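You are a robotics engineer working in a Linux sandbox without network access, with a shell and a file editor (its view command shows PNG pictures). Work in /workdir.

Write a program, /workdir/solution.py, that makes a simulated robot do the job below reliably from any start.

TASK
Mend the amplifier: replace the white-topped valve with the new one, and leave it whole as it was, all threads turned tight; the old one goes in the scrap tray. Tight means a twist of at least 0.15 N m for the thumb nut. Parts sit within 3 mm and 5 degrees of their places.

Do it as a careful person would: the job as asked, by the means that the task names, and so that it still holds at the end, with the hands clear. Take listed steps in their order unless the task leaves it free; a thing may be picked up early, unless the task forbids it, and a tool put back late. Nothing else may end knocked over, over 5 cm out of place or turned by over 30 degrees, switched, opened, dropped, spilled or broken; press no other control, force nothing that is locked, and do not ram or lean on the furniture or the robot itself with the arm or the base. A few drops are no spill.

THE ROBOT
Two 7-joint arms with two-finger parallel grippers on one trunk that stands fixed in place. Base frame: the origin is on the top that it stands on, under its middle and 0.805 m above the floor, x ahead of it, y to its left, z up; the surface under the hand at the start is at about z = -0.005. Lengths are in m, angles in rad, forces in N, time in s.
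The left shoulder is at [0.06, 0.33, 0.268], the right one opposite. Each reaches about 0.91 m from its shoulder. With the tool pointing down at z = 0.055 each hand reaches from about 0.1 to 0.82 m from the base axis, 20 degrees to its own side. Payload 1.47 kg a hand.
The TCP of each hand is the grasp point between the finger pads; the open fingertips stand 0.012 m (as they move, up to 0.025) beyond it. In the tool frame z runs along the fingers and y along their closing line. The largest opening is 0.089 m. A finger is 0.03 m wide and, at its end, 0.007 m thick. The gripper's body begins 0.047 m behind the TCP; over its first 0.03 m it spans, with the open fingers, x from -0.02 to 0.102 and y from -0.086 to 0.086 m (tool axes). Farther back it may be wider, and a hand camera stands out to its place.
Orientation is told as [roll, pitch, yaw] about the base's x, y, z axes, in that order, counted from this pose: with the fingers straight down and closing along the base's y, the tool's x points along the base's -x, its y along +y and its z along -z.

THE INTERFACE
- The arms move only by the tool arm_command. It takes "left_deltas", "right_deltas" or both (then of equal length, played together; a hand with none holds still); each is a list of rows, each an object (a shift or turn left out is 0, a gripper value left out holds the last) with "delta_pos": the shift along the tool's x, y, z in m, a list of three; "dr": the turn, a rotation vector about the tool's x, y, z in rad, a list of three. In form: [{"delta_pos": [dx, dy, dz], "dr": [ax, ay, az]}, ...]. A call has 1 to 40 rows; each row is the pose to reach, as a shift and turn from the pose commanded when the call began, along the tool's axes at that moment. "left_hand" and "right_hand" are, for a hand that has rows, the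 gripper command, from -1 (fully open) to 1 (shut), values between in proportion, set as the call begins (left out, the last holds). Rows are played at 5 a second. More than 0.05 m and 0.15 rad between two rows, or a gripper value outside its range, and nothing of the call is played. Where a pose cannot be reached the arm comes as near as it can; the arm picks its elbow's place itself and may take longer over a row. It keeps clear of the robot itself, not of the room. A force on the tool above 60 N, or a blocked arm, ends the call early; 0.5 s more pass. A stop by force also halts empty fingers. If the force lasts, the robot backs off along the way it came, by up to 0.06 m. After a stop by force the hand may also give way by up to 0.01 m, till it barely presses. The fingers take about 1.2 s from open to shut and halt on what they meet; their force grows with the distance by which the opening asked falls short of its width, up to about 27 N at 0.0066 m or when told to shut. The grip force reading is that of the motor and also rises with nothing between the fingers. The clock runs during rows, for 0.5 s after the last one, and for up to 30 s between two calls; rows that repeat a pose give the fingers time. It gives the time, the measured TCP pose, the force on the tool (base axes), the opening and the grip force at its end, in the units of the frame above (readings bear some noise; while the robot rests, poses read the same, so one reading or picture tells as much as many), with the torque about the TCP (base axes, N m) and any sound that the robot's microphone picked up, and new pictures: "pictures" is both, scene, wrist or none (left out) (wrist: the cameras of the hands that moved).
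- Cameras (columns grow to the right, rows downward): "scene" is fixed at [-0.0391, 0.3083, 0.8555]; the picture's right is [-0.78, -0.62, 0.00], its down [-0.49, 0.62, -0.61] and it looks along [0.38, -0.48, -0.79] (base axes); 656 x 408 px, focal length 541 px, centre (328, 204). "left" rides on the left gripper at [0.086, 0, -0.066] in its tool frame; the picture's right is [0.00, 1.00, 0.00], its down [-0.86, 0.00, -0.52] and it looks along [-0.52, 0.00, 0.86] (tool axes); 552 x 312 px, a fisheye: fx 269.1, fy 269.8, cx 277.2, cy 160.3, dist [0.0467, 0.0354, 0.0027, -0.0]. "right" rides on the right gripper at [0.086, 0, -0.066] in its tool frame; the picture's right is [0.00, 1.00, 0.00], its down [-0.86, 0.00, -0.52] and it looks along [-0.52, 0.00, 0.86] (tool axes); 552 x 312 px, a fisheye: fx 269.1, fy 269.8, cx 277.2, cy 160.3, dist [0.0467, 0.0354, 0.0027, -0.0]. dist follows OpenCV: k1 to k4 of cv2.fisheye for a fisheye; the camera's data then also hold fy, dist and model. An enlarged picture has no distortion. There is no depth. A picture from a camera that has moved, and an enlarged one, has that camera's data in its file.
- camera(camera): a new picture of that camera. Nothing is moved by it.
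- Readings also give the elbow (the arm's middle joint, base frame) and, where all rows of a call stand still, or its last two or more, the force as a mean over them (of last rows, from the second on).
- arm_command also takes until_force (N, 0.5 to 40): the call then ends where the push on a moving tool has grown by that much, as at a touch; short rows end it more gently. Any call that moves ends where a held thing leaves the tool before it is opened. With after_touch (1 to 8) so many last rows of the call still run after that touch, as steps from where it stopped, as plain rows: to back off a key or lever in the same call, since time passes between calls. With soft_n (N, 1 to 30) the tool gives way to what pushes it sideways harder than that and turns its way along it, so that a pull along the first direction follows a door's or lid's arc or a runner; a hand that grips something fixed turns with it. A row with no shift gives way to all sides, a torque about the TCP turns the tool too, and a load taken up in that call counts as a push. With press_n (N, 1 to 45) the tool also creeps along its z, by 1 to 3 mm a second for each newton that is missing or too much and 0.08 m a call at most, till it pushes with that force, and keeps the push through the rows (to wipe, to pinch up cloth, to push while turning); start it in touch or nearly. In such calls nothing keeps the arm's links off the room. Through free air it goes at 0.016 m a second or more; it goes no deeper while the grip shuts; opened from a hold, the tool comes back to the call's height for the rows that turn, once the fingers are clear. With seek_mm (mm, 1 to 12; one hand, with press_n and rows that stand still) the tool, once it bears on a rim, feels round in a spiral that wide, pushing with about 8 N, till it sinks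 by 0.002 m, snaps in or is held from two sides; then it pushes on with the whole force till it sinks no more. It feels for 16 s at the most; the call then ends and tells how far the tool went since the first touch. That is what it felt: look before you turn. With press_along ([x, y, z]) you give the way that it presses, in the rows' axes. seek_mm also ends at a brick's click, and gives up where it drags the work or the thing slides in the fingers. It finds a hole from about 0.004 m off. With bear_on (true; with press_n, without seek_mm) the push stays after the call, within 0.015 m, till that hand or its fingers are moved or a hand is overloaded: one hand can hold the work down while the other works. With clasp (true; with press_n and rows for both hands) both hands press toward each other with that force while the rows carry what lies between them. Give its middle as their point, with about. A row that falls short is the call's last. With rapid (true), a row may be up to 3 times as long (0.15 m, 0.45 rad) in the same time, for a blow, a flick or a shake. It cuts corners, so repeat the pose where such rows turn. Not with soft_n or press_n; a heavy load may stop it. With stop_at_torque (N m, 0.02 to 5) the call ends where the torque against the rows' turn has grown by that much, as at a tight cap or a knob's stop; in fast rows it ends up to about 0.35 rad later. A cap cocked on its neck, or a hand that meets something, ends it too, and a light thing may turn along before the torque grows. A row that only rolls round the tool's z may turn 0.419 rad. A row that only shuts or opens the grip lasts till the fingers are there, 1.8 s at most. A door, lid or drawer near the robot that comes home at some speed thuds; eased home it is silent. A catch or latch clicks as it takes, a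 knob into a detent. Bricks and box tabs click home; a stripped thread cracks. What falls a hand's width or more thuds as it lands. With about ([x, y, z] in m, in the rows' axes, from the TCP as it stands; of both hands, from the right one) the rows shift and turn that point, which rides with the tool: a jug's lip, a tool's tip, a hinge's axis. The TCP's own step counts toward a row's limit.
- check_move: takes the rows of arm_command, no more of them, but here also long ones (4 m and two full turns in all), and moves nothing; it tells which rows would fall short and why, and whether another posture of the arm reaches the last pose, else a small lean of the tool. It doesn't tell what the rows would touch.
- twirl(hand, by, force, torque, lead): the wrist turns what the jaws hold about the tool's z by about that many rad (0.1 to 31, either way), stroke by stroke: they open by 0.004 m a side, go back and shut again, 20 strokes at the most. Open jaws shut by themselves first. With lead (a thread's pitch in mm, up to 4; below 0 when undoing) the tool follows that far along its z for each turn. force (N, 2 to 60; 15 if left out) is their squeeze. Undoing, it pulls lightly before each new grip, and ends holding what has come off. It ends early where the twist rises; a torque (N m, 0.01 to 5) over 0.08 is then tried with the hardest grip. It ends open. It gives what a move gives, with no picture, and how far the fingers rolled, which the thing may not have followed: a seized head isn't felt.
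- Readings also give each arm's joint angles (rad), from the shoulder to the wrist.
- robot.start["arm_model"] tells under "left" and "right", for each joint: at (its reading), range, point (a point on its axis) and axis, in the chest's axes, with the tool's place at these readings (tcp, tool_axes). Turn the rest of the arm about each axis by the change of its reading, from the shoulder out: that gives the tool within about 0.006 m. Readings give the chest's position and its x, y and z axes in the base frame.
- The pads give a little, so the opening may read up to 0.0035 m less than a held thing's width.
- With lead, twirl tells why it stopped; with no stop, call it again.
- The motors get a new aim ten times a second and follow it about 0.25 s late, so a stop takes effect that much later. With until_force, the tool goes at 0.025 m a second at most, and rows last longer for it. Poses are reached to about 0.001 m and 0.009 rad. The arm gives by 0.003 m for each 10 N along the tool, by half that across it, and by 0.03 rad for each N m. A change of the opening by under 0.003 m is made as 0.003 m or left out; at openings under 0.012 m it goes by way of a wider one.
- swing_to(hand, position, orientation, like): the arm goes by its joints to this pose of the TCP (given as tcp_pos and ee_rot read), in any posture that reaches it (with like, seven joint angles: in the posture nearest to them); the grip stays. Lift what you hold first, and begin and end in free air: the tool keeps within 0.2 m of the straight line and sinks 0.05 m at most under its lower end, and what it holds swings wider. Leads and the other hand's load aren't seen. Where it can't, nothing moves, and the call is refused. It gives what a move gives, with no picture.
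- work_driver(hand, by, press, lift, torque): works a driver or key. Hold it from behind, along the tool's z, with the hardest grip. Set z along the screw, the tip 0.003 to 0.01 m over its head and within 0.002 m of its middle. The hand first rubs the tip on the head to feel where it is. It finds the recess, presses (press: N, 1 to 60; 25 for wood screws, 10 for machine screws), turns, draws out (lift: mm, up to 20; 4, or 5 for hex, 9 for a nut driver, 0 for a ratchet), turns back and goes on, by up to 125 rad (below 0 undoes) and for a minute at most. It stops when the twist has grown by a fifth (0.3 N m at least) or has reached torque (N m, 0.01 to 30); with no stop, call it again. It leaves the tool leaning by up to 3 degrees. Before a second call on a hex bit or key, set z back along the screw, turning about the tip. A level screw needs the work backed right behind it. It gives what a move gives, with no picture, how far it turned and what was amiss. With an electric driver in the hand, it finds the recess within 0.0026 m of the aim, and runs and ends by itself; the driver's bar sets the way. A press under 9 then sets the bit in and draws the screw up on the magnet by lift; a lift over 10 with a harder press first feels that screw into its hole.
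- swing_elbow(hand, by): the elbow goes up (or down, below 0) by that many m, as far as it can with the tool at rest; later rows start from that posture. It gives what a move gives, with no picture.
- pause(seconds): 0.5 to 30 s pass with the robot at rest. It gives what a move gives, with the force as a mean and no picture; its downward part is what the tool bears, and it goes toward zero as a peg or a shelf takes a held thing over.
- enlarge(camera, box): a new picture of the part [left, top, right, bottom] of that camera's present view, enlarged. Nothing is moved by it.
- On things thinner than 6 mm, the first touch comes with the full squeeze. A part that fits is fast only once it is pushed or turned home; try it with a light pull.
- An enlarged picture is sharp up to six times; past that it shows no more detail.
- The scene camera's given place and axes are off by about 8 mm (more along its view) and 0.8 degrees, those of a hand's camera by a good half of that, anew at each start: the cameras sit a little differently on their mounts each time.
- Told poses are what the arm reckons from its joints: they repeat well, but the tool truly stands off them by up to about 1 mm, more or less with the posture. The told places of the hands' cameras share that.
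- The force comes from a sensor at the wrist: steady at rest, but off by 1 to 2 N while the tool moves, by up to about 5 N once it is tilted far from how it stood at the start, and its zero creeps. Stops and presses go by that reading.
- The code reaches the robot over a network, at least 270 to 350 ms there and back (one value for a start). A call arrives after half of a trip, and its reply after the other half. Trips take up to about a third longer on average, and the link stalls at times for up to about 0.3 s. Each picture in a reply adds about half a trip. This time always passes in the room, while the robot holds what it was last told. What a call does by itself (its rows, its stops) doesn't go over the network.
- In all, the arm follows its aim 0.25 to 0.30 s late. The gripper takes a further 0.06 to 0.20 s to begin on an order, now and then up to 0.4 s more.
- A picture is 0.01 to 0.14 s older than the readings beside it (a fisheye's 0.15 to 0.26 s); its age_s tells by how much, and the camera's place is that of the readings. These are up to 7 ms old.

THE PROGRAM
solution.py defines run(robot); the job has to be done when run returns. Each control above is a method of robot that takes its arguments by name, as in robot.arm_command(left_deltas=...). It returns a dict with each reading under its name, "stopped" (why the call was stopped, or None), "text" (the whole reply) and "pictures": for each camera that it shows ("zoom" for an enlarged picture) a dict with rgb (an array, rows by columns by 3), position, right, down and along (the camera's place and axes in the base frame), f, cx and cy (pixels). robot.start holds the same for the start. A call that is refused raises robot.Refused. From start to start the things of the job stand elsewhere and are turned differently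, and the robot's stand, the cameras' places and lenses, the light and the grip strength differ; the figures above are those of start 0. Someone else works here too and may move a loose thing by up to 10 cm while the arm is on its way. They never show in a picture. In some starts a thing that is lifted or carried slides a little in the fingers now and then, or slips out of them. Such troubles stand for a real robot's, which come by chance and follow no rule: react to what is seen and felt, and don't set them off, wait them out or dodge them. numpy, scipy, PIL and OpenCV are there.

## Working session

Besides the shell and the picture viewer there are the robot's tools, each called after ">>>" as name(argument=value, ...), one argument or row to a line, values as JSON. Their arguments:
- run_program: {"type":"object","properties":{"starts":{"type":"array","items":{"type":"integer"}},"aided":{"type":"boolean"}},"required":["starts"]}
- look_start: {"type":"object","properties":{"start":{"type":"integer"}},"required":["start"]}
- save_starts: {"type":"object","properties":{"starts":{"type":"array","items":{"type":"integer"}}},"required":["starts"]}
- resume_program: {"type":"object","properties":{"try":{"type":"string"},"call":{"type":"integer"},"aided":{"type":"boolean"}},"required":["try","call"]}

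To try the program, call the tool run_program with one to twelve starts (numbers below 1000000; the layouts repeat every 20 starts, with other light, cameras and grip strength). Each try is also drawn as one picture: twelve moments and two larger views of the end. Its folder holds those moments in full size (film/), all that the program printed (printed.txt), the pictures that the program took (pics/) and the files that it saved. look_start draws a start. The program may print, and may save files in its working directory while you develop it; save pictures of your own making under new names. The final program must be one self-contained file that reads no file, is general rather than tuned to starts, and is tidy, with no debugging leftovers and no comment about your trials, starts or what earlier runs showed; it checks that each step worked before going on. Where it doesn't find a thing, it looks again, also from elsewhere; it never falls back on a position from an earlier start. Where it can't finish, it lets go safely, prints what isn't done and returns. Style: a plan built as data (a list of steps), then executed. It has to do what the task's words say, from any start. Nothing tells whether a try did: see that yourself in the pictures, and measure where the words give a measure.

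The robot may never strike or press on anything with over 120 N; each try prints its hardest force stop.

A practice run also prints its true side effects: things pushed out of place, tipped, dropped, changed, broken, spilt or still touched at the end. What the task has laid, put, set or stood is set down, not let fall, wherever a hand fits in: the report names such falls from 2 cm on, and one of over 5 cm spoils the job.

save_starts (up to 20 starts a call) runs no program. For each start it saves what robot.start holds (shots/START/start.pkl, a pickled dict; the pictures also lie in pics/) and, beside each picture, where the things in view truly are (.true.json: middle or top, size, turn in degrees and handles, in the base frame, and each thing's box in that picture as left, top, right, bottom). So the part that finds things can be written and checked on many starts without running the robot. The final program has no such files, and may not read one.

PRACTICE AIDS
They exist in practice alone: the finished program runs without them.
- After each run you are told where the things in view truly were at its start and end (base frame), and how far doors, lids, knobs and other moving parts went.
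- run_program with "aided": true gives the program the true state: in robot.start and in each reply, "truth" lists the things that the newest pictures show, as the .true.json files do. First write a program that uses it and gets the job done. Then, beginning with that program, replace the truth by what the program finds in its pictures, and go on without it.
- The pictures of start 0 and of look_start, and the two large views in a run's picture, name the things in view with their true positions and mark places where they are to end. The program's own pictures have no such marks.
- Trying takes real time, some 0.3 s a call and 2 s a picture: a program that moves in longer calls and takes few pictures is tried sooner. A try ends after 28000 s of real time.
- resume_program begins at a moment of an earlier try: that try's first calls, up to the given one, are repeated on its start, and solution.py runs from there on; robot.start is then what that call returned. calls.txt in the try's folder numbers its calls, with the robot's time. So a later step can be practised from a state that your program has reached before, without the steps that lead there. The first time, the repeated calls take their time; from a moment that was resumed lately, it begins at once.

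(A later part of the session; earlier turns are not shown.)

```bash
cd /workdir && ls && ls w && wc -l w/p*.py && cat w/p1_base.py w/p2_parts.py
```

```text
pics
runs
shots
solution.py
start0
w
a.png
b.png
build.py
cal13.pkl
data.py
dev.py
e1.py
ed.py
ik.py
lib0.py
mont.py
off.py
old
p1_base.py
p2_parts.py
p3_vision.py
p4_arm.py
p5_job.py
t1.py
t10.py
t11.py
t2.py
t3.py
t4.py
t5.py
t6.py
t7.py
t8.py
t9.py
truth.txt
v0.py
  121 w/p1_base.py
  100 w/p2_parts.py
  204 w/p3_vision.py
  156 w/p4_arm.py
  588 w/p5_job.py
 1169 total
"""Mends the valve amplifier.

The left hand does the work and is guided by its own camera, which it first calibrates on a
thumb nut. The right hand holds the amplifier down while the old valve is pulled.

Poses are 4x4 matrices in the base frame. The amplifier's frame lies on the mat under the middle
of the cage, with x towards its back, y along the studs to the left and z up.
"""
from dataclasses import dataclass
from functools import partial

import cv2
import numpy as np
from numpy.linalg import inv, norm
from scipy.optimize import least_squares
from scipy.spatial.transform import Rotation


class Setback(Exception):
    """A step did not go as meant."""


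def require(holds, complaint):
    if not holds:
        raise Setback(complaint)


# ---------------------------------------------------------------------------------- geometry

QUARTER = np.pi / 2
FLIP = np.diag([-1.0, 1.0, -1.0, 1.0])      # the tool pointing down, at yaw 0


def shift(x=0.0, y=0.0, z=0.0):
    pose = np.eye(4)
    pose[:3, 3] = x, y, z
    return pose


def turn(x=0.0, y=0.0, z=0.0):
    pose = np.eye(4)
    pose[:3, :3] = Rotation.from_rotvec([x, y, z]).as_matrix()
    return pose


def nudge(six):
    return shift(*six[:3]) @ turn(*six[3:])


def origin(pose):
    return pose[:3, 3]


def rotvec(pose):
    return Rotation.from_matrix(pose[:3, :3]).as_rotvec()


def heading(pose):
    """The turn of a roughly upright frame about the vertical."""
    return np.arctan2(pose[1, 0] - pose[0, 1], pose[0, 0] + pose[1, 1])


def apply(pose, points):
    return np.asarray(points) @ pose[:3, :3].T + origin(pose)


def unit(vectors):
    return vectors / norm(vectors, axis=-1, keepdims=True)


def wrap(angle):
    return (angle + np.pi) % (2 * np.pi) - np.pi


def spread(extent, step):
    """Values from -extent over 0 to extent, at most a step apart."""
    return np.linspace(-extent, extent, 2 * int(np.ceil(extent / step)) + 1)


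def level(pose, z):
    """The upright pose with the same place and heading, at that height."""
    return shift(*origin(pose)[:2], z) @ turn(z=heading(pose))


# An outline is an array of edge points, each row a position and the edge's direction there.

def arc(radius, y=0.0, z=0.0, count=40, first=0.0, last=2 * np.pi):
    angle = first + (last - first) * (np.arange(count) + 0.5) / count
    cos, sin, zero = np.cos(angle), np.sin(angle), np.zeros(count)
    return np.stack([radius * cos, y + radius * sin, z + zero, -sin, cos, zero], 1)


def line(start, end, count=20):
    return np.c_[np.linspace(start, end, count), np.tile(unit(np.subtract(end, start)), (count, 1))]


def oblong(half_x, half_y, corner=0.005):
    return np.vstack(
        [line((x, corner - half_y, 0), (x, half_y - corner, 0), 50) for x in (-half_x, half_x)]
        + [line((corner - half_x, y, 0), (half_x - corner, y, 0)) for y in (-half_y, half_y)])


def lathe(profile, marks, lens, spacing):
    """The outline of a thing that is round about z, as a lens at that place sees it.

    The profile lists (z, radius) upwards; at the heights in marks an edge runs round it.
    """
    facing, spans, pieces = np.arctan2(lens[1], lens[0]), [], []
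    for (z0, r0), (z1, r1) in zip(profile, profile[1:]):
        grazing = (r0 + (r1 - r0) / (z1 - z0) * (lens[2] - z0)) / (norm(lens[:2]) + 1e-9)
        spans.append(np.arccos(np.clip(grazing, -1, 1)))
        for angle in (facing - spans[-1], facing + spans[-1]) if abs(grazing) < 1 else ():
            ends = [(r * np.cos(angle), r * np.sin(angle), z) for z, r in ((z0, r0), (z1, r1))]
            pieces.append(line(*ends, int(np.hypot(z1 - z0, r1 - r0) * np.sin(spans[-1]) / spacing)))
    for (z, radius), below, above in zip(profile[1:], spans, spans[1:]):
        first, last = 0 if z in marks else min(below, above), max(below, above)
        pieces += [arc(radius, 0, z, int(radius * (last - first) / spacing),
                       facing + side * first, facing + side * last) for side in (-1, 1)]
    return np.vstack(pieces)


# ----------------------------------------------------------------------- the parts' measures

STUD_Y = 0.082                              # the studs stand this far to either side
SOCKETS_Y = (-0.044, 0.0, 0.044)
CHASSIS_TOP, SOCKET_TOP, BAR_TOP, CAGE_TOP, STUD_TOP, NUT_TOP = (
    0.043, 0.051, 0.119, 0.134, 0.145, 0.147)
LEVELS = (0, CHASSIS_TOP, 0.095, CAGE_TOP)  # of what a loose thing may come to lie on
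MAT_Z = 0.004                               # until it has been found by touch
TRAY_FLOOR, TRAY_RIM = 0.004, 0.025
STAND = (-0.035, -0.195, 0.02)              # the top of a wooden ring on the mat
PITCH = 0.001

# A valve's frame is in its middle, with y towards its top.
VALVE_RADIUS, PIN_LENGTH, FOOT, BAND, DOME = 0.0105, 0.007, -0.03, (-0.018, -0.011), 0.012
VALVE_PROFILE = [(-0.029, 0.0104), (BAND[0], 0.0105), (BAND[1], 0.0105), (DOME, 0.0104),
                 (0.021, 0.0103), (0.026, 0.0068), (0.0285, 0.0018), (0.033, 0.0012)]
STUD_PROFILE = [(-0.008, 0.003), (-0.001, 0.003), (0.0, 0.002), (1e-6, 0.0)]

# What the hand has to keep off, as (x, y, half x, half y, top, rounding) in the amplifier's frame:
# chassis, transformers, studs and valves, and the wooden ring.
FIXTURES = [(0.028, 0, 0.072, 0.125, CHASSIS_TOP, 0), (0.066, 0, 0.026, 0.103, 0.105, 0),
            (0, 0, 0, STUD_Y, STUD_TOP, 0.005), (0, 0, 0, 0.044, 0.115, VALVE_RADIUS),
            (*STAND[:2], 0, 0, STAND[2], 0.02)]
TRAY_WALLS = ([(x, 0, 0.002, 0.048, 0, 0) for x in (-0.053, 0.053)]
              + [(0, y, 0.053, 0.002, 0, 0) for y in (-0.048, 0.048)])


def stud_edges(lens):
    return lathe(STUD_PROFILE, [0.0], lens, 0.0003)


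def valve_edges(lens):
    lying = turn(x=-QUARTER)
    outline = lathe(VALVE_PROFILE, [*BAND, DOME], apply(inv(lying), lens), 0.001)
    return np.c_[apply(lying, outline[:, :3]), apply(lying, outline[:, 3:])]


def plate_edges(half_x, half_y, radius, z=0.0):
    """A plate with a circle at each stud."""
    return np.vstack([oblong(half_x, half_y), arc(radius, STUD_Y, z), arc(radius, -STUD_Y, z)])


@dataclass(eq=False)
class Shape:
    """What a thing looks like, and how it is looked for."""
    edges: object                           # its outline, or what gives that for a lens' place
    half: tuple                             # of its extent in x and y
    twist: float                            # how far it turns either way until it looks the same
    enough: float                           # the share of its outline that has to be seen
    cell: float = 0.0005                    # the grain at which it is matched
    reds: tuple = ()                        # (point, how much red there speaks for it) pairs

    def outline(self, view, pose):
        return self.edges(origin(inv(pose) @ view.camera)) if callable(self.edges) else self.edges


NUT = Shape(np.vstack([arc(0.012, count=60), arc(0.0032)]), (0.012, 0.012), 0, 0.68, 0.0003)
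STUD = Shape(stud_edges, (0.005, 0.005), 0, 0.55, 0.0002)
CAGE = Shape(plate_edges(0.027, 0.097, 0.0039), (0.027, 0.097), QUARTER, 0.55)
BAR = Shape(plate_edges(0.011, 0.09, 0.0035), (0.011, 0.09), QUARTER, 0.55)
VALVE = Shape(valve_edges, (VALVE_RADIUS, 0.036), np.pi, 0.45, reds=(
    ((0, np.mean(BAND), VALVE_RADIUS), 0.3), ((0, 0.002, 0.007), -0.15), ((0, -0.027, 0.005), -0.15)))
TRAY = Shape(oblong(0.055, 0.05, 0.012), (0.055, 0.05), QUARTER, 0.45)
CLOSED_TOP = Shape(plate_edges(0.027, 0.097, 0.012, NUT_TOP - CAGE_TOP), (0.027, 0.097), 0.5, 0.4)


@dataclass(eq=False)
class Part:
    """A loose thing. Its frame is in the middle of its top, unless it is a valve."""
    name: str
    shape: Shape
    height: float                           # of its frame over what it lies on
    grip: float = 0.0                       # of the TCP over its top
    seat: np.ndarray = None                 # where it belongs, in the amplifier's frame
    parking: np.ndarray = None              # where it waits, likewise
    lying: np.ndarray = None                # where it was last known to be, while it is off
    lost: bool = False

    @property
    def width(self):
        return 2 * self.shape.half[0]

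    @property
    def blocks(self):
        top = VALVE_RADIUS if self.shape is VALVE else 0
        return TRAY_WALLS if self.shape is TRAY else [(0, 0, *self.shape.half, top, 0)]


def list_parts():
    crosswise, free_end = turn(z=QUARTER), shift(0, 0.325, VALVE_RADIUS)
    return {part.name: part for part in (
        Part('left nut', NUT, 0.013, 0.015, shift(0, STUD_Y, NUT_TOP), shift(0.09, 0.285, 0.013)),
        Part('right nut', NUT, 0.013, 0.015, shift(0, -STUD_Y, NUT_TOP), shift(0.09, 0.24, 0.013)),
        Part('cage', CAGE, 0.091, -0.003, shift(z=CAGE_TOP), shift(0, 0.18, 0.091) @ crosswise),
        Part('bar', BAR, 0.008, 0.018, shift(z=BAR_TOP), shift(0, 0.18, 0.099) @ crosswise),
        Part('old valve', VALVE, VALVE_RADIUS, parking=free_end),
        Part('new valve', VALVE, VALVE_RADIUS, parking=free_end),
        Part('scrap tray', TRAY, TRAY_RIM))}
```

```bash
cd /workdir && cat w/p3_vision.py w/p4_arm.py
```

```text
# ------------------------------------------------------------------------------------ seeing

def sample(image, pixels):
    pixels = pixels.astype(np.float32)
    return cv2.remap(image, pixels[..., 0], pixels[..., 1], cv2.INTER_LINEAR,
                     borderMode=cv2.BORDER_REPLICATE)


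def told_pose(picture):
    pose = shift(*picture['position'])
    pose[:3, :3] = np.array([picture['right'], picture['down'], picture['along']]).T
    return pose


def is_red(rgb, share=0.48):
    return (rgb[..., 1] < share * rgb[..., 0]) & (rgb[..., 2] < (share + 0.14) * rgb[..., 0])


class View:
    """An enlarged picture of the hand's camera."""

    def __init__(self, eye, picture):
        self.eye = eye
        self.tool = told_pose(picture) @ inv(eye.MOUNT)
        self.rgb = np.asarray(picture['rgb'], np.float32)
        self.focal = picture['f']
        self.centre = np.array([picture['cx'], picture['cy']]) - 0.5

    @property
    def camera(self):
        return self.eye.camera_at(self.tool)

    def project(self, points):
        local = apply(inv(self.camera), points)
        return self.centre + self.focal * local[..., :2] / np.maximum(local[..., 2:], 1e-4)

    def shows(self, pixels, margin=2):
        size = np.array(self.rgb.shape[1::-1])
        return np.all((pixels > margin) & (pixels < size - 1 - margin), -1)

    def onto(self, plane, points):
        """Where the rays through these points meet the xy plane of a pose, in that frame."""
        lens, points = origin(inv(plane) @ self.camera), apply(inv(plane), points)
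        return lens + (points - lens) * (lens[2] / (lens[2] - points[..., 2:]))

    def flatten(self, plane, half, cell):
        """The picture as it lies in the xy plane of a pose, and which cells it covers."""
        x, y = np.meshgrid(*[np.arange(-n, n + 1) * cell for n in half])
        pixels = self.project(apply(plane, np.stack([x, y, 0 * x], -1)))
        blur = max(0.8, 0.4 * cell * self.focal / norm(origin(plane) - origin(self.camera)))
        return sample(cv2.GaussianBlur(self.rgb, (0, 0), blur), pixels), self.shows(pixels)

    def colour(self, pose, half):
        """The prevailing colour in a square round a pose."""
        return np.median(self.flatten(pose, (8, 8), half / 8)[0], axis=(0, 1))

    def slide(self, shape, guess, reach, cell, taken):
        """Slides a shape in its plane to where the edges run its way; gives score and pose."""
        outline = shape.outline(self, guess)
        points = self.onto(guess, apply(guess, outline[:, :3]))
        way = unit(self.onto(guess, apply(guess, outline[:, :3] + 1e-4 * outline[:, 3:])) - points)
        cells = np.round(points[:, :2] / cell).astype(int)
        half, spare = np.abs(cells).max(0), int(reach / cell)
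        kernel = np.zeros((2 * half[1] + 1, 2 * half[0] + 1, 2), np.float32)
        np.add.at(kernel, tuple((cells + half).T[::-1]),
                  np.c_[way[:, 1] ** 2 - way[:, 0] ** 2, -2 * way[:, 0] * way[:, 1]] / len(way))
        flat, covered = self.flatten(guess, half + spare, cell)
        dy, dx = np.gradient(cv2.GaussianBlur(np.log(flat + 25), (0, 0), 1), axis=(0, 1))
        xx, yy, xy = (dx * dx).sum(2), (dy * dy).sum(2), (dx * dy).sum(2)
        field = np.dstack([xx - yy, 2 * xy]) * (covered / (xx + yy + 0.03 ** 2))[..., None]
        scores = cv2.matchTemplate(field.astype(np.float32), kernel, cv2.TM_CCORR)
        for point, weight in shape.reds:
            x, y = np.clip(self.onto(guess, apply(guess, point))[:2] / cell + half, 0, 2 * half).astype(int)
            scores += weight * is_red(flat[y:y + 2 * spare + 1, x:x + 2 * spare + 1])
        for place in taken:
            spot = (self.onto(guess, origin(place))[:2] / cell + spare).astype(int).tolist()
            cv2.circle(scores, spot, int(np.clip(max(shape.half), 0.02, 0.036) / cell), 0, -1)
        _, score, _, best = cv2.minMaxLoc(scores)
        return score, guess @ shift(*(np.array(best) - spare) * cell)

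    def match(self, shape, guess, reach, twist=0.0, depth=0.0, tilt=0.0, taken=()):
        """The best score and pose of a shape, so far shifted, turned, raised and tipped at most.

        It is not looked for at places that are taken.
        """
        cell = shape.cell * (1 + 15 * reach)
        share = 2 * cell / max(shape.half)
        lens = origin(inv(guess) @ self.camera)
        guesses = [guess @ shift(*lens * rise / lens[2]) @ turn(z=angle) @ turn(x=tip)
                   for rise in spread(depth, share * lens[2])
                   for angle in spread(min(twist, shape.twist), share)
                   for tip in spread(tilt, share * lens[2] / max(shape.half))]
        return max((self.slide(shape, each, reach, cell, taken) for each in guesses),
                   key=lambda hit: hit[0])

    def trace(self, outline, pose, reach):
        """The edge next to each point of an outline: its pixel, its normal and its weight."""
        pixels = self.project(apply(pose, outline[:, :3]))
        way = unit(self.project(apply(pose, outline[:, :3] + 1e-4 * outline[:, 3:])) - pixels)
        normal = way[:, ::-1] * [1, -1]
        steps = np.arange(-reach - 1, reach + 1.01, 0.5)
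        across = steps[None, :, None] * normal[:, None]
        profile = np.mean([sample(self.rgb, (pixels + k * way)[:, None] + across)
                           for k in range(-3, 4)], 0)
        slope, steps = norm(profile[:, 4:] - profile[:, :-4], axis=2), steps[2:-2]
        best = (slope * np.exp(-0.5 * (steps / reach) ** 2)).argmax(1)
        peak = slope[np.arange(len(best)), best]
        mass = np.maximum(slope - 0.6 * peak[:, None], 1e-9) * (abs(steps - steps[best, None]) <= 2)
        offset = (mass * steps).sum(1) / mass.sum(1)
        contrast = peak / (norm(profile.mean(1), axis=1) + 40)
        weight = np.clip(contrast / 0.05 - 0.4, 0, 1) * self.shows(pixels, reach)
        return pixels + offset[:, None] * normal, normal, weight

    def gaps(self, outline, pose, edges):
        """How many pixels each point of an outline lies off its traced edge."""
        return ((self.project(apply(pose, outline[:, :3])) - edges[0]) * edges[1]).sum(1)

    def support(self, outline, pose):
        """The share of an outline that lies on edges."""
        edges = self.trace(outline, pose, 3)
        return np.mean(edges[2] * (abs(self.gaps(outline, pose, edges)) < 1.5))


def fit(sights, guess, slack, reaches=(8, 4, 2.5)):
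    """Draws a pose onto the edges in (view, outline) pairs; slack is its six-fold leeway."""
    slack, six = np.maximum(slack, 1e-6), np.zeros(6)
    for reach in reaches:
        traces = [view.trace(outline, guess @ nudge(six * slack), reach) for view, outline in sights]

        def misfit(trial):
            pose = guess @ nudge(trial * slack)
            gaps = np.concatenate([edges[2] * view.gaps(outline, pose, edges)
                                   for (view, outline), edges in zip(sights, traces)])
            return np.r_[gaps / np.sqrt(1 + (2 * gaps / reach) ** 2), 3 * trial]

        six = least_squares(misfit, six, max_nfev=20).x
    overlay(sights, guess @ nudge(six * slack))  #D
    return guess @ nudge(six * slack)


class Eye:
    """The camera on a hand, with what is known of how it truly sits."""
    MOUNT = shift(0.0868, -0.0012, -0.065) @ turn(-0.4258, -0.4258, 1.5284)

    def __init__(self, robot, arm):
        self.robot, self.arm = robot, arm
        self.lens = robot.start['pictures'][arm.side]
        self.error = np.zeros(6)            # of the camera on its mount
        self.sag = np.zeros(2)              # of the hand, about the base's x and y
        self.view = None                    # the latest

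    def true_tool(self, tool):
        return tool @ turn(*tool[:2, :3].T @ self.sag)

    def camera_at(self, tool):
        return self.true_tool(tool) @ self.MOUNT @ nudge(self.error)

    def look(self, pose, half_x, half_y):
        """An enlarged picture that covers an oblong in the xy plane of a pose."""
        corners = [(x, y, 0) for x in (-half_x, half_x) for y in (-half_y, half_y)]
        rays = apply(inv(self.camera_at(self.arm.tool)) @ pose, corners)
        off_axis = np.arctan2(norm(rays[:, :2], axis=1), rays[:, 2])
        radius = self.lens['f'] * off_axis * np.polyval([*self.lens['dist'][::-1], 1], off_axis ** 2)
        pixels = unit(rays[:, :2]) * radius[:, None] + [self.lens['cx'], self.lens['cy']]
        height, width = self.lens['rgb'].shape[:2]
        u, v = np.clip((pixels.min(0) + pixels.max(0)) / 2, 8, [width - 8, height - 8])
        half = np.clip(1.15 * np.abs(pixels - [u, v]).max(), width / 12, width / 2.5)
        u, rise = np.clip(u, half, width - half), min(half / 2, v, height - v)
        box = [int(u - half), int(v - rise), int(u + half), int(v + rise)]
        self.view = View(self, self.robot.enlarge(camera=self.arm.side, box=box)['pictures']['zoom'])
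        return self.view

    def see(self, shape, guess, reach, twist=0.0, depth=0.0, tilt=0.0):
        """The exact pose of a shape that is close to a guess, or None if it is not there."""
        view = self.look(guess, *np.add(shape.half, reach))
        pose = view.match(shape, guess, reach, twist, depth, tilt)[1]
        slack = [reach, reach, depth, tilt, tilt / 10, min(twist, shape.twist)]
        outline = shape.outline(view, pose)
        pose = fit([(view, outline)], pose, slack, (4, 2.5) if shape is STUD else (8, 4, 2.5))
        note('see', shape.half, view.support(outline, pose), (origin(inv(guess) @ pose) * 1000).round(2), (rotvec(inv(guess) @ pose) * 1000).round(), origin(pose))  #D
        return pose if view.support(outline, pose) > shape.enough else None

    def calibrate(self, sightings, tops, felt_z):
        """Finds the camera's true seat and the tops of the nuts from (nut, view, edges) sightings.

        Pictures can't tell the height of the camera from that of the nuts, so the first nut's
        height comes from a touch.
        """
        def misfit(values):
            self.error, self.sag = values[:6], values[6:8]
            tops = values[8:].reshape(2, 3)
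            gaps = [edges[2] * view.gaps(NUT.edges, shift(*tops[nut]), edges)
                    * norm(origin(view.camera) - tops[nut]) / view.focal
                    for nut, view, edges in sightings]
            return 1000 * np.concatenate(gaps + [[10 * (tops[0, 2] - felt_z)], 0.1 * values[3:8]])

        best = least_squares(misfit, np.r_[np.zeros(8), origin(tops[0]), origin(tops[1])], x_scale=1e-3,
                             loss='soft_l1', f_scale=0.5).x
        spread = np.mean(np.abs(misfit(best)))
        note('calibration', best * 1000, spread)  #D
        require(spread < 0.4, 'the views of the nuts do not agree')
        return best[8:].reshape(2, 3)


# ------------------------------------------------------------------------------------ moving

WIDEST = 0.0888
FINGERTIP = 0.0243                          # beyond the TCP, with the fingers nearly shut


def hand_balls(width):
    """The hand with that opening, as rows of x, y, z in the tool's frame and a radius."""
    balls = [(0.05, 0, -0.09, 0.025)] + [(0, 0, z, 0.045) for z in np.linspace(-0.11, -0.27, 6)]
    for side in (-1, 1):
        balls += [(x, side * (width / 2 + radius), z, radius)
                  for x in np.linspace(-0.0115, 0.0115, 5)
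                  for z, radius in ((0.021, 0.0035), (0.016, 0.004), (0.01, 0.005), (0.002, 0.006),
                                    (-0.01, 0.007))]
        balls += [(0, side * (width / 2 + 0.022), -0.036, 0.017),
                  (0, side * (width / 4 + 0.036), -0.062, 0.019),
                  (0.086, side * 0.012, -0.067, 0.021)]
    return np.array(balls)


def clearance(tool, width, blocks):
    """How far the hand keeps off (frame, block) pairs; a block is laid out as in FIXTURES."""
    balls, least = hand_balls(width), np.inf
    for frame, (x, y, half_x, half_y, top, rounding) in blocks:
        local = apply(inv(frame) @ tool, balls[:, :3]) - [x, y, top]
        aside = norm(np.maximum(np.abs(local[:, :2]) - [half_x, half_y], 0), axis=1) - rounding
        away = np.hypot(np.maximum(aside, 0), np.maximum(local[:, 2], 0))
        least = min(least, (away - balls[:, 3]).min())
    return least


class Arm:
    """One arm with its gripper and its latest readings."""

    def __init__(self, robot, side):
        self.robot, self.side = robot, side
        self.shoulder = np.add(robot.start['chest position'],
                               robot.start['arm_model'][side]['point'][0])
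        self.read(robot.start)
        self.aim = self.tool

    def read(self, reply):
        def value(name):
            return np.array(reply[f'{self.side}_{name}'])

        attitude = Rotation.from_euler('xyz', value('ee_rot')).as_rotvec()
        self.tool = shift(*value('tcp_pos')) @ turn(*attitude) @ FLIP
        self.force, self.torque = value('ft_force'), value('ft_torque')
        self.width = float(value('width'))
        self.text, self.stopped = reply['text'], reply['stopped']

    def polar(self, pose):
        """A tool pose as reach, bearing, height, wrist turn and tilt, all about the shoulder."""
        x, y, _ = origin(pose) - self.shoulder
        bearing, yaw = np.arctan2(y, x), heading(pose @ FLIP)
        tilt = rotvec(pose @ FLIP @ turn(z=-yaw))
        return np.array([np.hypot(x, y), bearing, pose[2, 3], wrap(yaw - bearing - np.pi), *tilt[:2]])

    def from_polar(self, reach, bearing, height, wrist, tilt_x=0.0, tilt_y=0.0):
        x, y = self.shoulder[:2] + reach * np.array([np.cos(bearing), np.sin(bearing)])
        return shift(x, y, height) @ turn(tilt_x, tilt_y) @ turn(z=wrist + bearing + np.pi) @ FLIP

    def with_wrist(self, pose, wrist):
        """The upright tool pose at the same place with that turn of the wrist."""
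        return self.from_polar(*self.polar(pose)[:3], wrist)

    def route(self, poses, step=0.04, swing=0.13):
        """Rows of poses that lead round the shoulder and never over the wrist's limit."""
        path, start = [], self.polar(self.aim)
        for end in map(self.polar, poses):
            reach, bearing, height, wrist, *tilt = end - start
            length = norm([reach, bearing * max(start[0], end[0]), height])
            count = max(length / step, (abs(wrist + bearing) + norm(tilt)) / swing, 1)
            path += [self.from_polar(*row)
                     for row in np.linspace(start, end, int(np.ceil(count)) + 1)[1:]]
            start = end
        return path

    def rows(self, path):
        moves = [inv(self.aim) @ pose for pose in path]
        return {f'{self.side}_deltas': [{'delta_pos': origin(move).tolist(),
                                         'dr': rotvec(move).tolist()} for move in moves]}

    def can_reach(self, *poses):
        reply = self.robot.check_move(**self.rows(self.route(poses, 0.1, 0.35)))
        note('check', reply['text'][:200])  #D
        return 'every row is in reach' in reply['text']

    def play(self, path, width=None, **manner):
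        """Follows a path; tells whether it was stopped on the way."""
        if width is not None:
            manner[f'{self.side}_hand'] = float(np.clip(1 - 2 * width / WIDEST, -1, 1))
        for first in range(0, len(path), 40):
            piece = path[first:first + 40]
            self.read(self.robot.arm_command(**self.rows(piece), **manner))
            short = 'out of reach' in self.text
            track(self, piece[-1], manner)  #D
            self.aim = self.tool if self.stopped or short or 'press_n' in manner else piece[-1]
            require(not short, f'the {self.side} arm could not reach')
            require('left the tool' not in (self.stopped or ''), 'what was held slipped out')
            if self.stopped:
                return True
        return False

    def move(self, *poses, step=0.04, width=None):
        path = self.route(poses, step)
        require(not self.play(path + path[-1:], width), f'the arm was stopped: {self.stopped}')

    def travel(self, pose, height, width=None):
        """Goes up to a height, across and down to a pose, and feels its way once it is low."""
        up, over, low = [shift(z=max(0, z - end[2, 3])) @ end
                         for end, z in ((self.aim, height), (pose, height), (pose, height - 0.055))]
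        self.move(up, over, low, width=width)
        if low[2, 3] > pose[2, 3]:
            require(not self.feel(pose, 6, 0.005), 'something stood in the way')
            self.rest()

    def settle(self, pose, points=((0, 0, 0),)):
        """Goes to a pose and trims it until these points of the tool stand over their places."""
        self.move(pose, step=0.02)
        for enough in np.linspace(0.0003, 0.0006, 7):
            if norm((apply(pose, points) - apply(self.tool, points))[:, :2], axis=1).max() < enough:
                break
            miss = inv(self.tool) @ shift(z=self.tool[2, 3] - pose[2, 3]) @ pose
            self.play([self.aim @ nudge(0.6 * np.r_[origin(miss), rotvec(miss)])] * 2)

    def feel(self, pose, force, step=0.002):
        """Goes towards a pose until the push has grown by that force; tells whether it has."""
        return self.play(self.route([pose], step), until_force=force)

    def lower(self, depth, force, step=0.002):
        return self.feel(shift(z=-depth) @ self.aim, force, step)

    def lift(self, height, step=0.02):
        self.move(shift(z=height) @ self.aim, step=step)

    def press(self, force, **manner):
        """Pushes straight down with that force."""
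        self.play([self.aim] * 8, press_n=force, press_along=(-self.aim[2, :3]).tolist(), **manner)

    def roll(self, angle, rise, width=None, step=0.41, **manner):
        """Sets the fingers, then turns the upright tool anticlockwise while it rises."""
        shares = np.linspace(0, 1, int(np.ceil(abs(angle) / step)) + 1)[1:]
        path = [shift(z=rise * share) @ self.aim @ turn(z=-angle * share) for share in shares]
        return self.play([self.aim] * (0 if width is None else 4) + path, width, **manner)

    def grip(self, width):
        self.play([self.aim], width)

    def rest(self):
        self.read(self.robot.pause(seconds=0.5))

    def holds(self, width):
        return -0.004 < self.width - width < 0.002
```

```bash
cd /workdir && sed -n 1,330p w/p5_job.py
```

```text
# ----------------------------------------------------------------------------------- the job

CLEAR = 0.175                               # over the mat, for all that passes over the amplifier
LOOKOUT = 0.27                              # over the mat, for the TCP while it searches
NEAREST, FARTHEST = 0.265, 0.62             # from the shoulder, for the upright hand at ease
ACROSS = turn(z=QUARTER) @ FLIP             # fingers across a part's length, camera over its hole
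PLAY = 0.014                                # how much wider than a part the fingers open
STROKE = 2.25                               # the wrist turns a nut between -STROKE and STROKE
LEAD = PITCH * STROKE / np.pi               # how far a nut goes in one stroke
TIGHT = 0.24                                # N m, with a margin over the 0.15 asked
LEAN = np.radians(62)                       # of the hand that takes a lying valve to plug it in


def valve_grasp(valve, along=0.016, lean=LEAN, side=1):
    """The tool on a valve, leaning to its top; side 1 has the camera towards the pins.

    The fingers end flush with the valve's far side, where they meet what it lies on.
    """
    rise = FINGERTIP * np.cos(lean) + 0.015 * abs(np.sin(lean)) - VALVE_RADIUS
    return valve @ shift(0, along, rise) @ turn(x=-lean) @ turn(z=side * QUARTER) @ FLIP


def spiral(step, rounds):
    """Sideways shifts to try one after another, from the middle outwards."""
    return [shift(), shift()] + [
        shift(ring * step * np.cos(angle), ring * step * np.sin(angle))
        for ring in range(1, rounds + 1) for angle in np.arange(4 * ring) * QUARTER / ring]


def apart(one, other):
    return norm(origin(one)[:2] - origin(other)[:2])


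class Job:
    """What is known of the work, and the steps that it takes."""

    def __init__(self, robot):
        self.arm, self.helper = Arm(robot, 'left'), Arm(robot, 'right')
        self.eye = Eye(robot, self.arm)
        self.parts = list_parts()
        self.amp = shift(z=MAT_Z)
        self.socket_y = None
        self.load = None                    # the part that the left hand carries
        self.held = None                    # its pose in the tool's frame

    # ---- getting about

    def travel(self, pose, width=None):
        """Goes to a pose, high enough for the fingers and their load to clear the amplifier."""
        hanging = 0.055 if self.load and self.load.shape is VALVE else FINGERTIP
        if self.load and self.load.shape is CAGE:
            hanging = self.load.height
        near = apart(pose, self.arm.aim) < 0.01 and pose[2, 3] > self.amp[2, 3] + CLEAR
        self.arm.travel(pose, self.amp[2, 3] + (0 if near else CLEAR + hanging), width)

    def park_helper(self):
        self.helper.lift(0.03, step=0.005)
        self.helper.aim = self.helper.tool
        self.helper.travel(shift(0.25, -0.56, 0.4) @ turn(z=-1.2) @ FLIP, 0.3)

    def withdraw(self):
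        self.travel(shift(0.3, 0.25, 0.36) @ ACROSS, WIDEST)

    def places(self, parts):
        """Those parts whose place is known, each with its pose."""
        return [(part, self.amp @ part.seat if part.lying is None else part.lying)
                for part in parts if part.lying is not None or part.seat is not None]

    def room(self, tool, width, but):
        """How far the hand keeps off all that stands on the mat but one part."""
        others = self.places(part for part in self.parts.values() if part is not but)
        return clearance(tool, width, [(self.amp, block) for block in FIXTURES]
                         + [(pose, block) for part, pose in others for block in part.blocks])

    def choose(self, options):
        """The best of (merit, tool pose, detail) options that the arm can come down to."""
        options = [option for option in options if abs(self.arm.polar(option[1])[3]) < 2.4]
        options.sort(key=lambda option: -option[0])
        for merit, tool, detail in options[:20] + options[20::8]:
            if self.arm.can_reach(shift(z=0.2) @ tool, tool):
                note('chose', merit, self.arm.polar(tool))  #D
                return tool, detail
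        raise Setback('the place is out of reach')

    # ---- the amplifier

    def find_amplifier(self):
        for x, y, yaw in ((0.3, 0.08, 0), (0.26, -0.05, 0), (0.36, 0.2, 0.5), (0.3, 0.15, QUARTER)):
            self.travel(shift(x, y, 0.38) @ turn(z=yaw) @ FLIP, WIDEST)
            under = shift(x, y, self.amp[2, 3] + CAGE_TOP)
            score, top = self.eye.look(under, 0.12, 0.2).match(CLOSED_TOP, under, 0.15, np.pi)
            note('amplifier', score, origin(top), heading(top))  #D
            if score > CLOSED_TOP.enough:
                self.amp = top @ shift(z=-CAGE_TOP)
                return
        raise Setback('the amplifier is not to be seen')

    def sight_nut(self, guess, reach, depth):
        pose = self.eye.see(NUT, guess, reach, depth=depth)
        require(pose is not None, 'a nut is not on its stud')
        return pose

    def feel_height(self, pose, doubt):
        """Touches a level surface with shut fingers and gives its height."""
        above = pose @ shift(z=FINGERTIP + doubt) @ ACROSS
        self.arm.travel(above, above[2, 3] + 0.02, width=0)
        require(self.arm.lower(2 * doubt, 3), 'nothing was felt where the amplifier was seen')
        self.arm.lift(0.002)
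        require(self.arm.lower(0.005, 2, step=0.0005), 'a touch could not be repeated')
        height = self.arm.tool[2, 3] - FINGERTIP
        self.arm.lift(0.04)
        return height

    def calibrate(self):
        """Finds the amplifier, looks at its nuts from all sides and touches it."""
        self.find_amplifier()
        tops = [self.amp @ shift(0, y, NUT_TOP) for y in (STUD_Y, -STUD_Y)]
        sightings = []

        def sight(*nuts):
            for nut in nuts:
                pose, view = self.sight_nut(tops[nut], 0.025, 0.025), self.eye.view
                sightings.append((nut, view, view.trace(NUT.edges, pose, 3)))
                tops[nut] = tops[nut] @ shift(*view.onto(tops[nut], origin(pose)) / 2)

        self.travel(self.amp @ shift(z=LOOKOUT) @ ACROSS, WIDEST)
        sight(0, 1)
        for wrist in np.linspace(-STROKE, STROKE, 4):
            self.arm.move(self.arm.with_wrist(shift(z=0.05) @ tops[0] @ FLIP, wrist))
            sight(0)
        self.arm.move(self.amp @ shift(z=NUT_TOP + 0.05) @ ACROSS)
        sight(0, 1)
        self.place_amplifier(*self.eye.calibrate(sightings, tops, tops[0][2, 3]), self.amp[2, 3])
        cage_z = self.feel_height(self.amp @ shift(z=CAGE_TOP), 0.02)
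        nut_z = self.feel_height(level(self.amp @ shift(y=STUD_Y), cage_z + 0.016), 0.008)
        self.place_amplifier(*self.eye.calibrate(sightings, tops, nut_z), cage_z - CAGE_TOP)

    def place_amplifier(self, left, right, mat_z):
        span = (left - right)[:2]
        note('amp', (left + right) / 2, np.arctan2(-span[0], span[1]), mat_z, 'span', norm(span))  #D
        require(abs(norm(span) - 2 * STUD_Y) < 0.003, 'the studs are seen at the wrong distance')
        self.amp = shift(*right[:2], mat_z) @ turn(z=np.arctan2(-span[0], span[1])) @ shift(y=STUD_Y)

    def survey(self):
        """Measures the amplifier's place anew from its studs, or from the nuts on them."""
        for height, reach in ((0.055, 0.008), (0.07, 0.03), (0.125, 0.08)):
            self.travel(self.amp @ shift(z=STUD_TOP + height) @ ACROSS, WIDEST)
            tops = [self.sight_stud(self.parts[name], reach) for name in ('left nut', 'right nut')]
            if all(top is not None for top in tops):
                return self.place_amplifier(*map(origin, tops), self.amp[2, 3])
        raise Setback('the studs are not to be seen')

    def sight_stud(self, nut, reach):
        """The top of a nut's stud, or of the nut if that is on it."""
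        if nut.lying is None:
            return self.eye.see(NUT, self.amp @ nut.seat, reach, depth=0.006)
        return self.eye.see(STUD, self.amp @ level(nut.seat, STUD_TOP), reach)

    # ---- loose things

    def looks_like(self, part, pose):
        """Whether what has been seen with a part's outline has its colours, too."""
        view = self.eye.view
        if part.shape is VALVE:
            band = view.colour(pose @ shift(0, np.mean(BAND), VALVE_RADIUS), 0.003)
            dome = view.colour(pose @ shift(0, DOME + 0.007, 0.008), 0.006)
            note('colours', band, dome)  #D
            return is_red(band, 0.65) and (dome.mean() > 0.7 * band[0]) == (part.name == 'old valve')
        return part.shape is not TRAY or is_red(view.colour(pose, 0.04), 0.6)

    def spot_in(self, view, part, spot):
        """The pose of a loose thing that a wide view shows round a spot, or None."""
        others = [other for other in self.parts.values()
                  if other is not part and other.shape is part.shape and not other.lost]
        for floor in LEVELS:
            taken = [self.amp @ shift(*STAND)] + [pose for _, pose in self.places(others)]
            for _ in range(2):
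                score, guess = view.match(part.shape, level(spot, self.amp[2, 3] + floor + part.height),
                                          0.15, np.pi, taken=taken)
                note('search', part.name, floor, score, origin(guess))  #D
                if score < part.shape.enough:
                    break
                pose = self.eye.see(part.shape, guess, 0.008, 0.06, 0.02)
                if pose is not None and self.looks_like(part, pose):
                    return pose
                taken.append(guess)
        return None

    def search(self, part):
        """Looks for a loose thing from above: round where it last was, then all over the mat."""
        spots = [self.amp @ shift(x, y) for x, y in (
            (-0.04, -0.2), (-0.1, -0.04), (-0.02, -0.34), (0.08, -0.12), (0.02, 0.22), (0.04, 0.38))]
        if part.lying is not None:
            spots = [offset @ part.lying for offset in spiral(0.08, 1)[1:]] + spots
        for spot in spots:
            reach, bearing = self.arm.polar(spot @ FLIP)[:2]
            over = self.arm.from_polar(np.clip(reach - 0.03, NEAREST, FARTHEST),
                                       bearing + 0.04 / reach, self.amp[2, 3] + LOOKOUT, -0.9)
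            self.travel(over, None if self.load else WIDEST)
            view = self.eye.look(level(spot, self.amp[2, 3] + part.height), 0.15, 0.15)
            pose = self.spot_in(view, part, spot)
            if pose is not None:
                part.lying, part.lost = pose, False
                return
        raise Setback(f'the {part.name} is not to be seen')

    def confirm(self, part):
        """A close look at whether a thing still lies where it was."""
        pose = self.eye.see(part.shape, part.lying, 0.012, 0.15, 0.003)
        part.lost = pose is None
        if not part.lost:
            part.lying = pose
        return not part.lost

    def seize(self, part, pose, grasp, opening=None, sink=0.0):
        """Comes down on a part and shuts the fingers. With sink, they feel for what it lies on."""
        self.arm.grip(opening or part.width + PLAY)
        require(not self.arm.feel(shift(z=0.005) @ grasp, 5, 0.004), 'the fingers met something')
        if not self.arm.feel(shift(z=-sink) @ grasp, 3, 0.001):
            self.arm.settle(grasp)
        self.arm.grip(0)
        require(self.arm.holds(part.width), f'the fingers did not get hold of the {part.name}')
        self.held = inv(grasp) @ pose

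    def carry(self, part):
        """Notes that a part has come free and is in the hand."""
        require(self.arm.holds(part.width), f'the fingers slipped off the {part.name}')
        self.load, part.lying = part, self.arm.tool @ self.held

    def take(self, part, grasp, opening):
        """Picks a thing up from where it lies, after a last look from close by."""
        hold = inv(part.lying) @ grasp
        self.travel(shift(z=0.045) @ grasp, opening + 0.02)
        require(self.confirm(part), f'the {part.name} is not where it was')
        grasp = part.lying @ hold
        self.arm.move(shift(z=0.035) @ grasp)
        self.seize(part, part.lying, grasp, opening, 0.006 if part.shape is VALVE else 0)
        self.carry(part)
        self.arm.lift(0.025, step=0.005)

    def pick_up(self, part):
        """Picks a thing up the way that leaves the hand most room."""
        if part.lost or part.lying is None:
            self.search(part)
        if part.shape is VALVE:
            ways = [(0.1 * abs(along) + 0.004 * abs(lean), valve_grasp(part.lying, along, lean, side))
                    for along in spread(0.02, 0.004) for side in (-1, 1) for lean in spread(0.5, 0.25)]
        else:
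            ways = [(0.001 * abs(angle), part.lying @ turn(z=angle) @ shift(z=part.grip) @ ACROSS)
                    for angle in (spread(np.pi, 0.3) if part.shape is NUT else (0, np.pi))]
        self.take(part, *self.choose(
            (min(self.room(grasp, opening, part), 0.005) + 0.2 * opening - cost
             - 0.0002 * abs(self.arm.polar(grasp)[3]), grasp, opening)
            for cost, grasp in ways for opening in (part.width + PLAY, part.width + PLAY / 2)))

    def set_down(self, pose):
        """Lowers the load from just over a pose until it bears, and lets go."""
        part = self.load
        require(self.arm.lower(self.arm.aim[2, 3] - (pose @ inv(self.held))[2, 3] + 0.015, 3),
                f'the {part.name} met nothing to lie on')
        require(self.arm.holds(part.width), f'the {part.name} slipped out')
        self.arm.grip(part.width + PLAY)
        self.load, part.lying = None, pose
        self.arm.lift(0.04)

    def park(self):
        pose = self.amp @ self.load.parking
        while self.arm.polar(pose @ FLIP)[0] < NEAREST:
            pose = shift(*0.005 * self.amp[:3, 0]) @ pose
        self.travel(shift(z=0.03) @ pose @ inv(self.held))
        self.set_down(pose)

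    def see_held(self):
        """Measures how the load sits in the fingers."""
        part = self.load
        pose = self.eye.see(part.shape, self.arm.tool @ self.held, 0.01, 0.005, 0.006, 0.1)
        require(pose is not None, f'the {part.name} has moved in the fingers')
        if part.shape in (CAGE, BAR):
            views = [self.eye.view] + [self.eye.look(pose @ shift(y=y), 0.012, 0.012)
                                       for y in (-STUD_Y, STUD_Y)]
            pose = fit([(view, part.shape.edges) for view in views], pose,
                       [0.005, 0.005, 0.003, 0.05, 0.005, 0.02])
        note('held', part.name, (origin(inv(self.eye.view.tool @ self.held) @ pose) * 1000).round(2), (rotvec(inv(self.eye.view.tool @ self.held) @ pose) * 1000).round())  #D
        self.held = inv(self.eye.view.tool) @ pose

    def offer(self, entry, holes, depth):
        """Lowers the load's holes onto their studs from its entry pose, feeling round if it catches."""
        for number, offset in enumerate(spiral(0.001, 2)):
            if number % 5 == 1:
                self.see_held()
            goal = offset @ entry @ inv(self.held)
            self.arm.settle(shift(z=0.003) @ goal, apply(self.held, holes))
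            self.arm.lower(0.004 + depth, 3, step=0.001)
            note('offer', origin(offset) * 1000, 'sunk', (goal[2, 3] - self.arm.tool[2, 3]) * 1000)  #D
            if goal[2, 3] - self.arm.tool[2, 3] > 0.6 * depth:
                return
            self.arm.move(shift(z=0.003) @ goal)
        raise Setback(f'the {self.load.name} does not go on')

    def recover(self):
        """Frees the hands after a setback: a load is put down, or noted as lost."""
        arm, part = self.arm, self.load
        arm.rest()
        if part and not arm.holds(part.width):
            self.load, part.lying, part.lost = None, arm.tool @ self.held, True
        if not self.load:
            arm.grip(min(arm.width + 0.01, WIDEST))
        rise = self.amp[2, 3] + CLEAR + FINGERTIP - arm.aim[2, 3]
        require(rise < 0 or not arm.lower(-rise, 25, step=0.005), 'the hand is caught')
        if self.helper.tool[2, 3] < 0.35:
            self.park_helper()
        if self.load:
            self.park()

    # ---- cage and bar

    def take_off(self, name):
        part = self.parts[name]
        if part.lying is None:
            self.survey()
            pose = self.eye.see(part.shape, self.amp @ part.seat, 0.006, 0.03, 0.002)
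            require(pose is not None, f'the {name} is not on its studs')
            self.seize(part, pose, pose @ shift(z=part.grip) @ ACROSS)
            rise = STUD_TOP - part.seat[2, 3] + part.height + 0.01
            require(not self.arm.lower(-rise, 12, step=0.005), f'the {name} is stuck')
            self.carry(part)
        elif part.lost:
            self.pick_up(part)
        if self.load:
            self.park()
```

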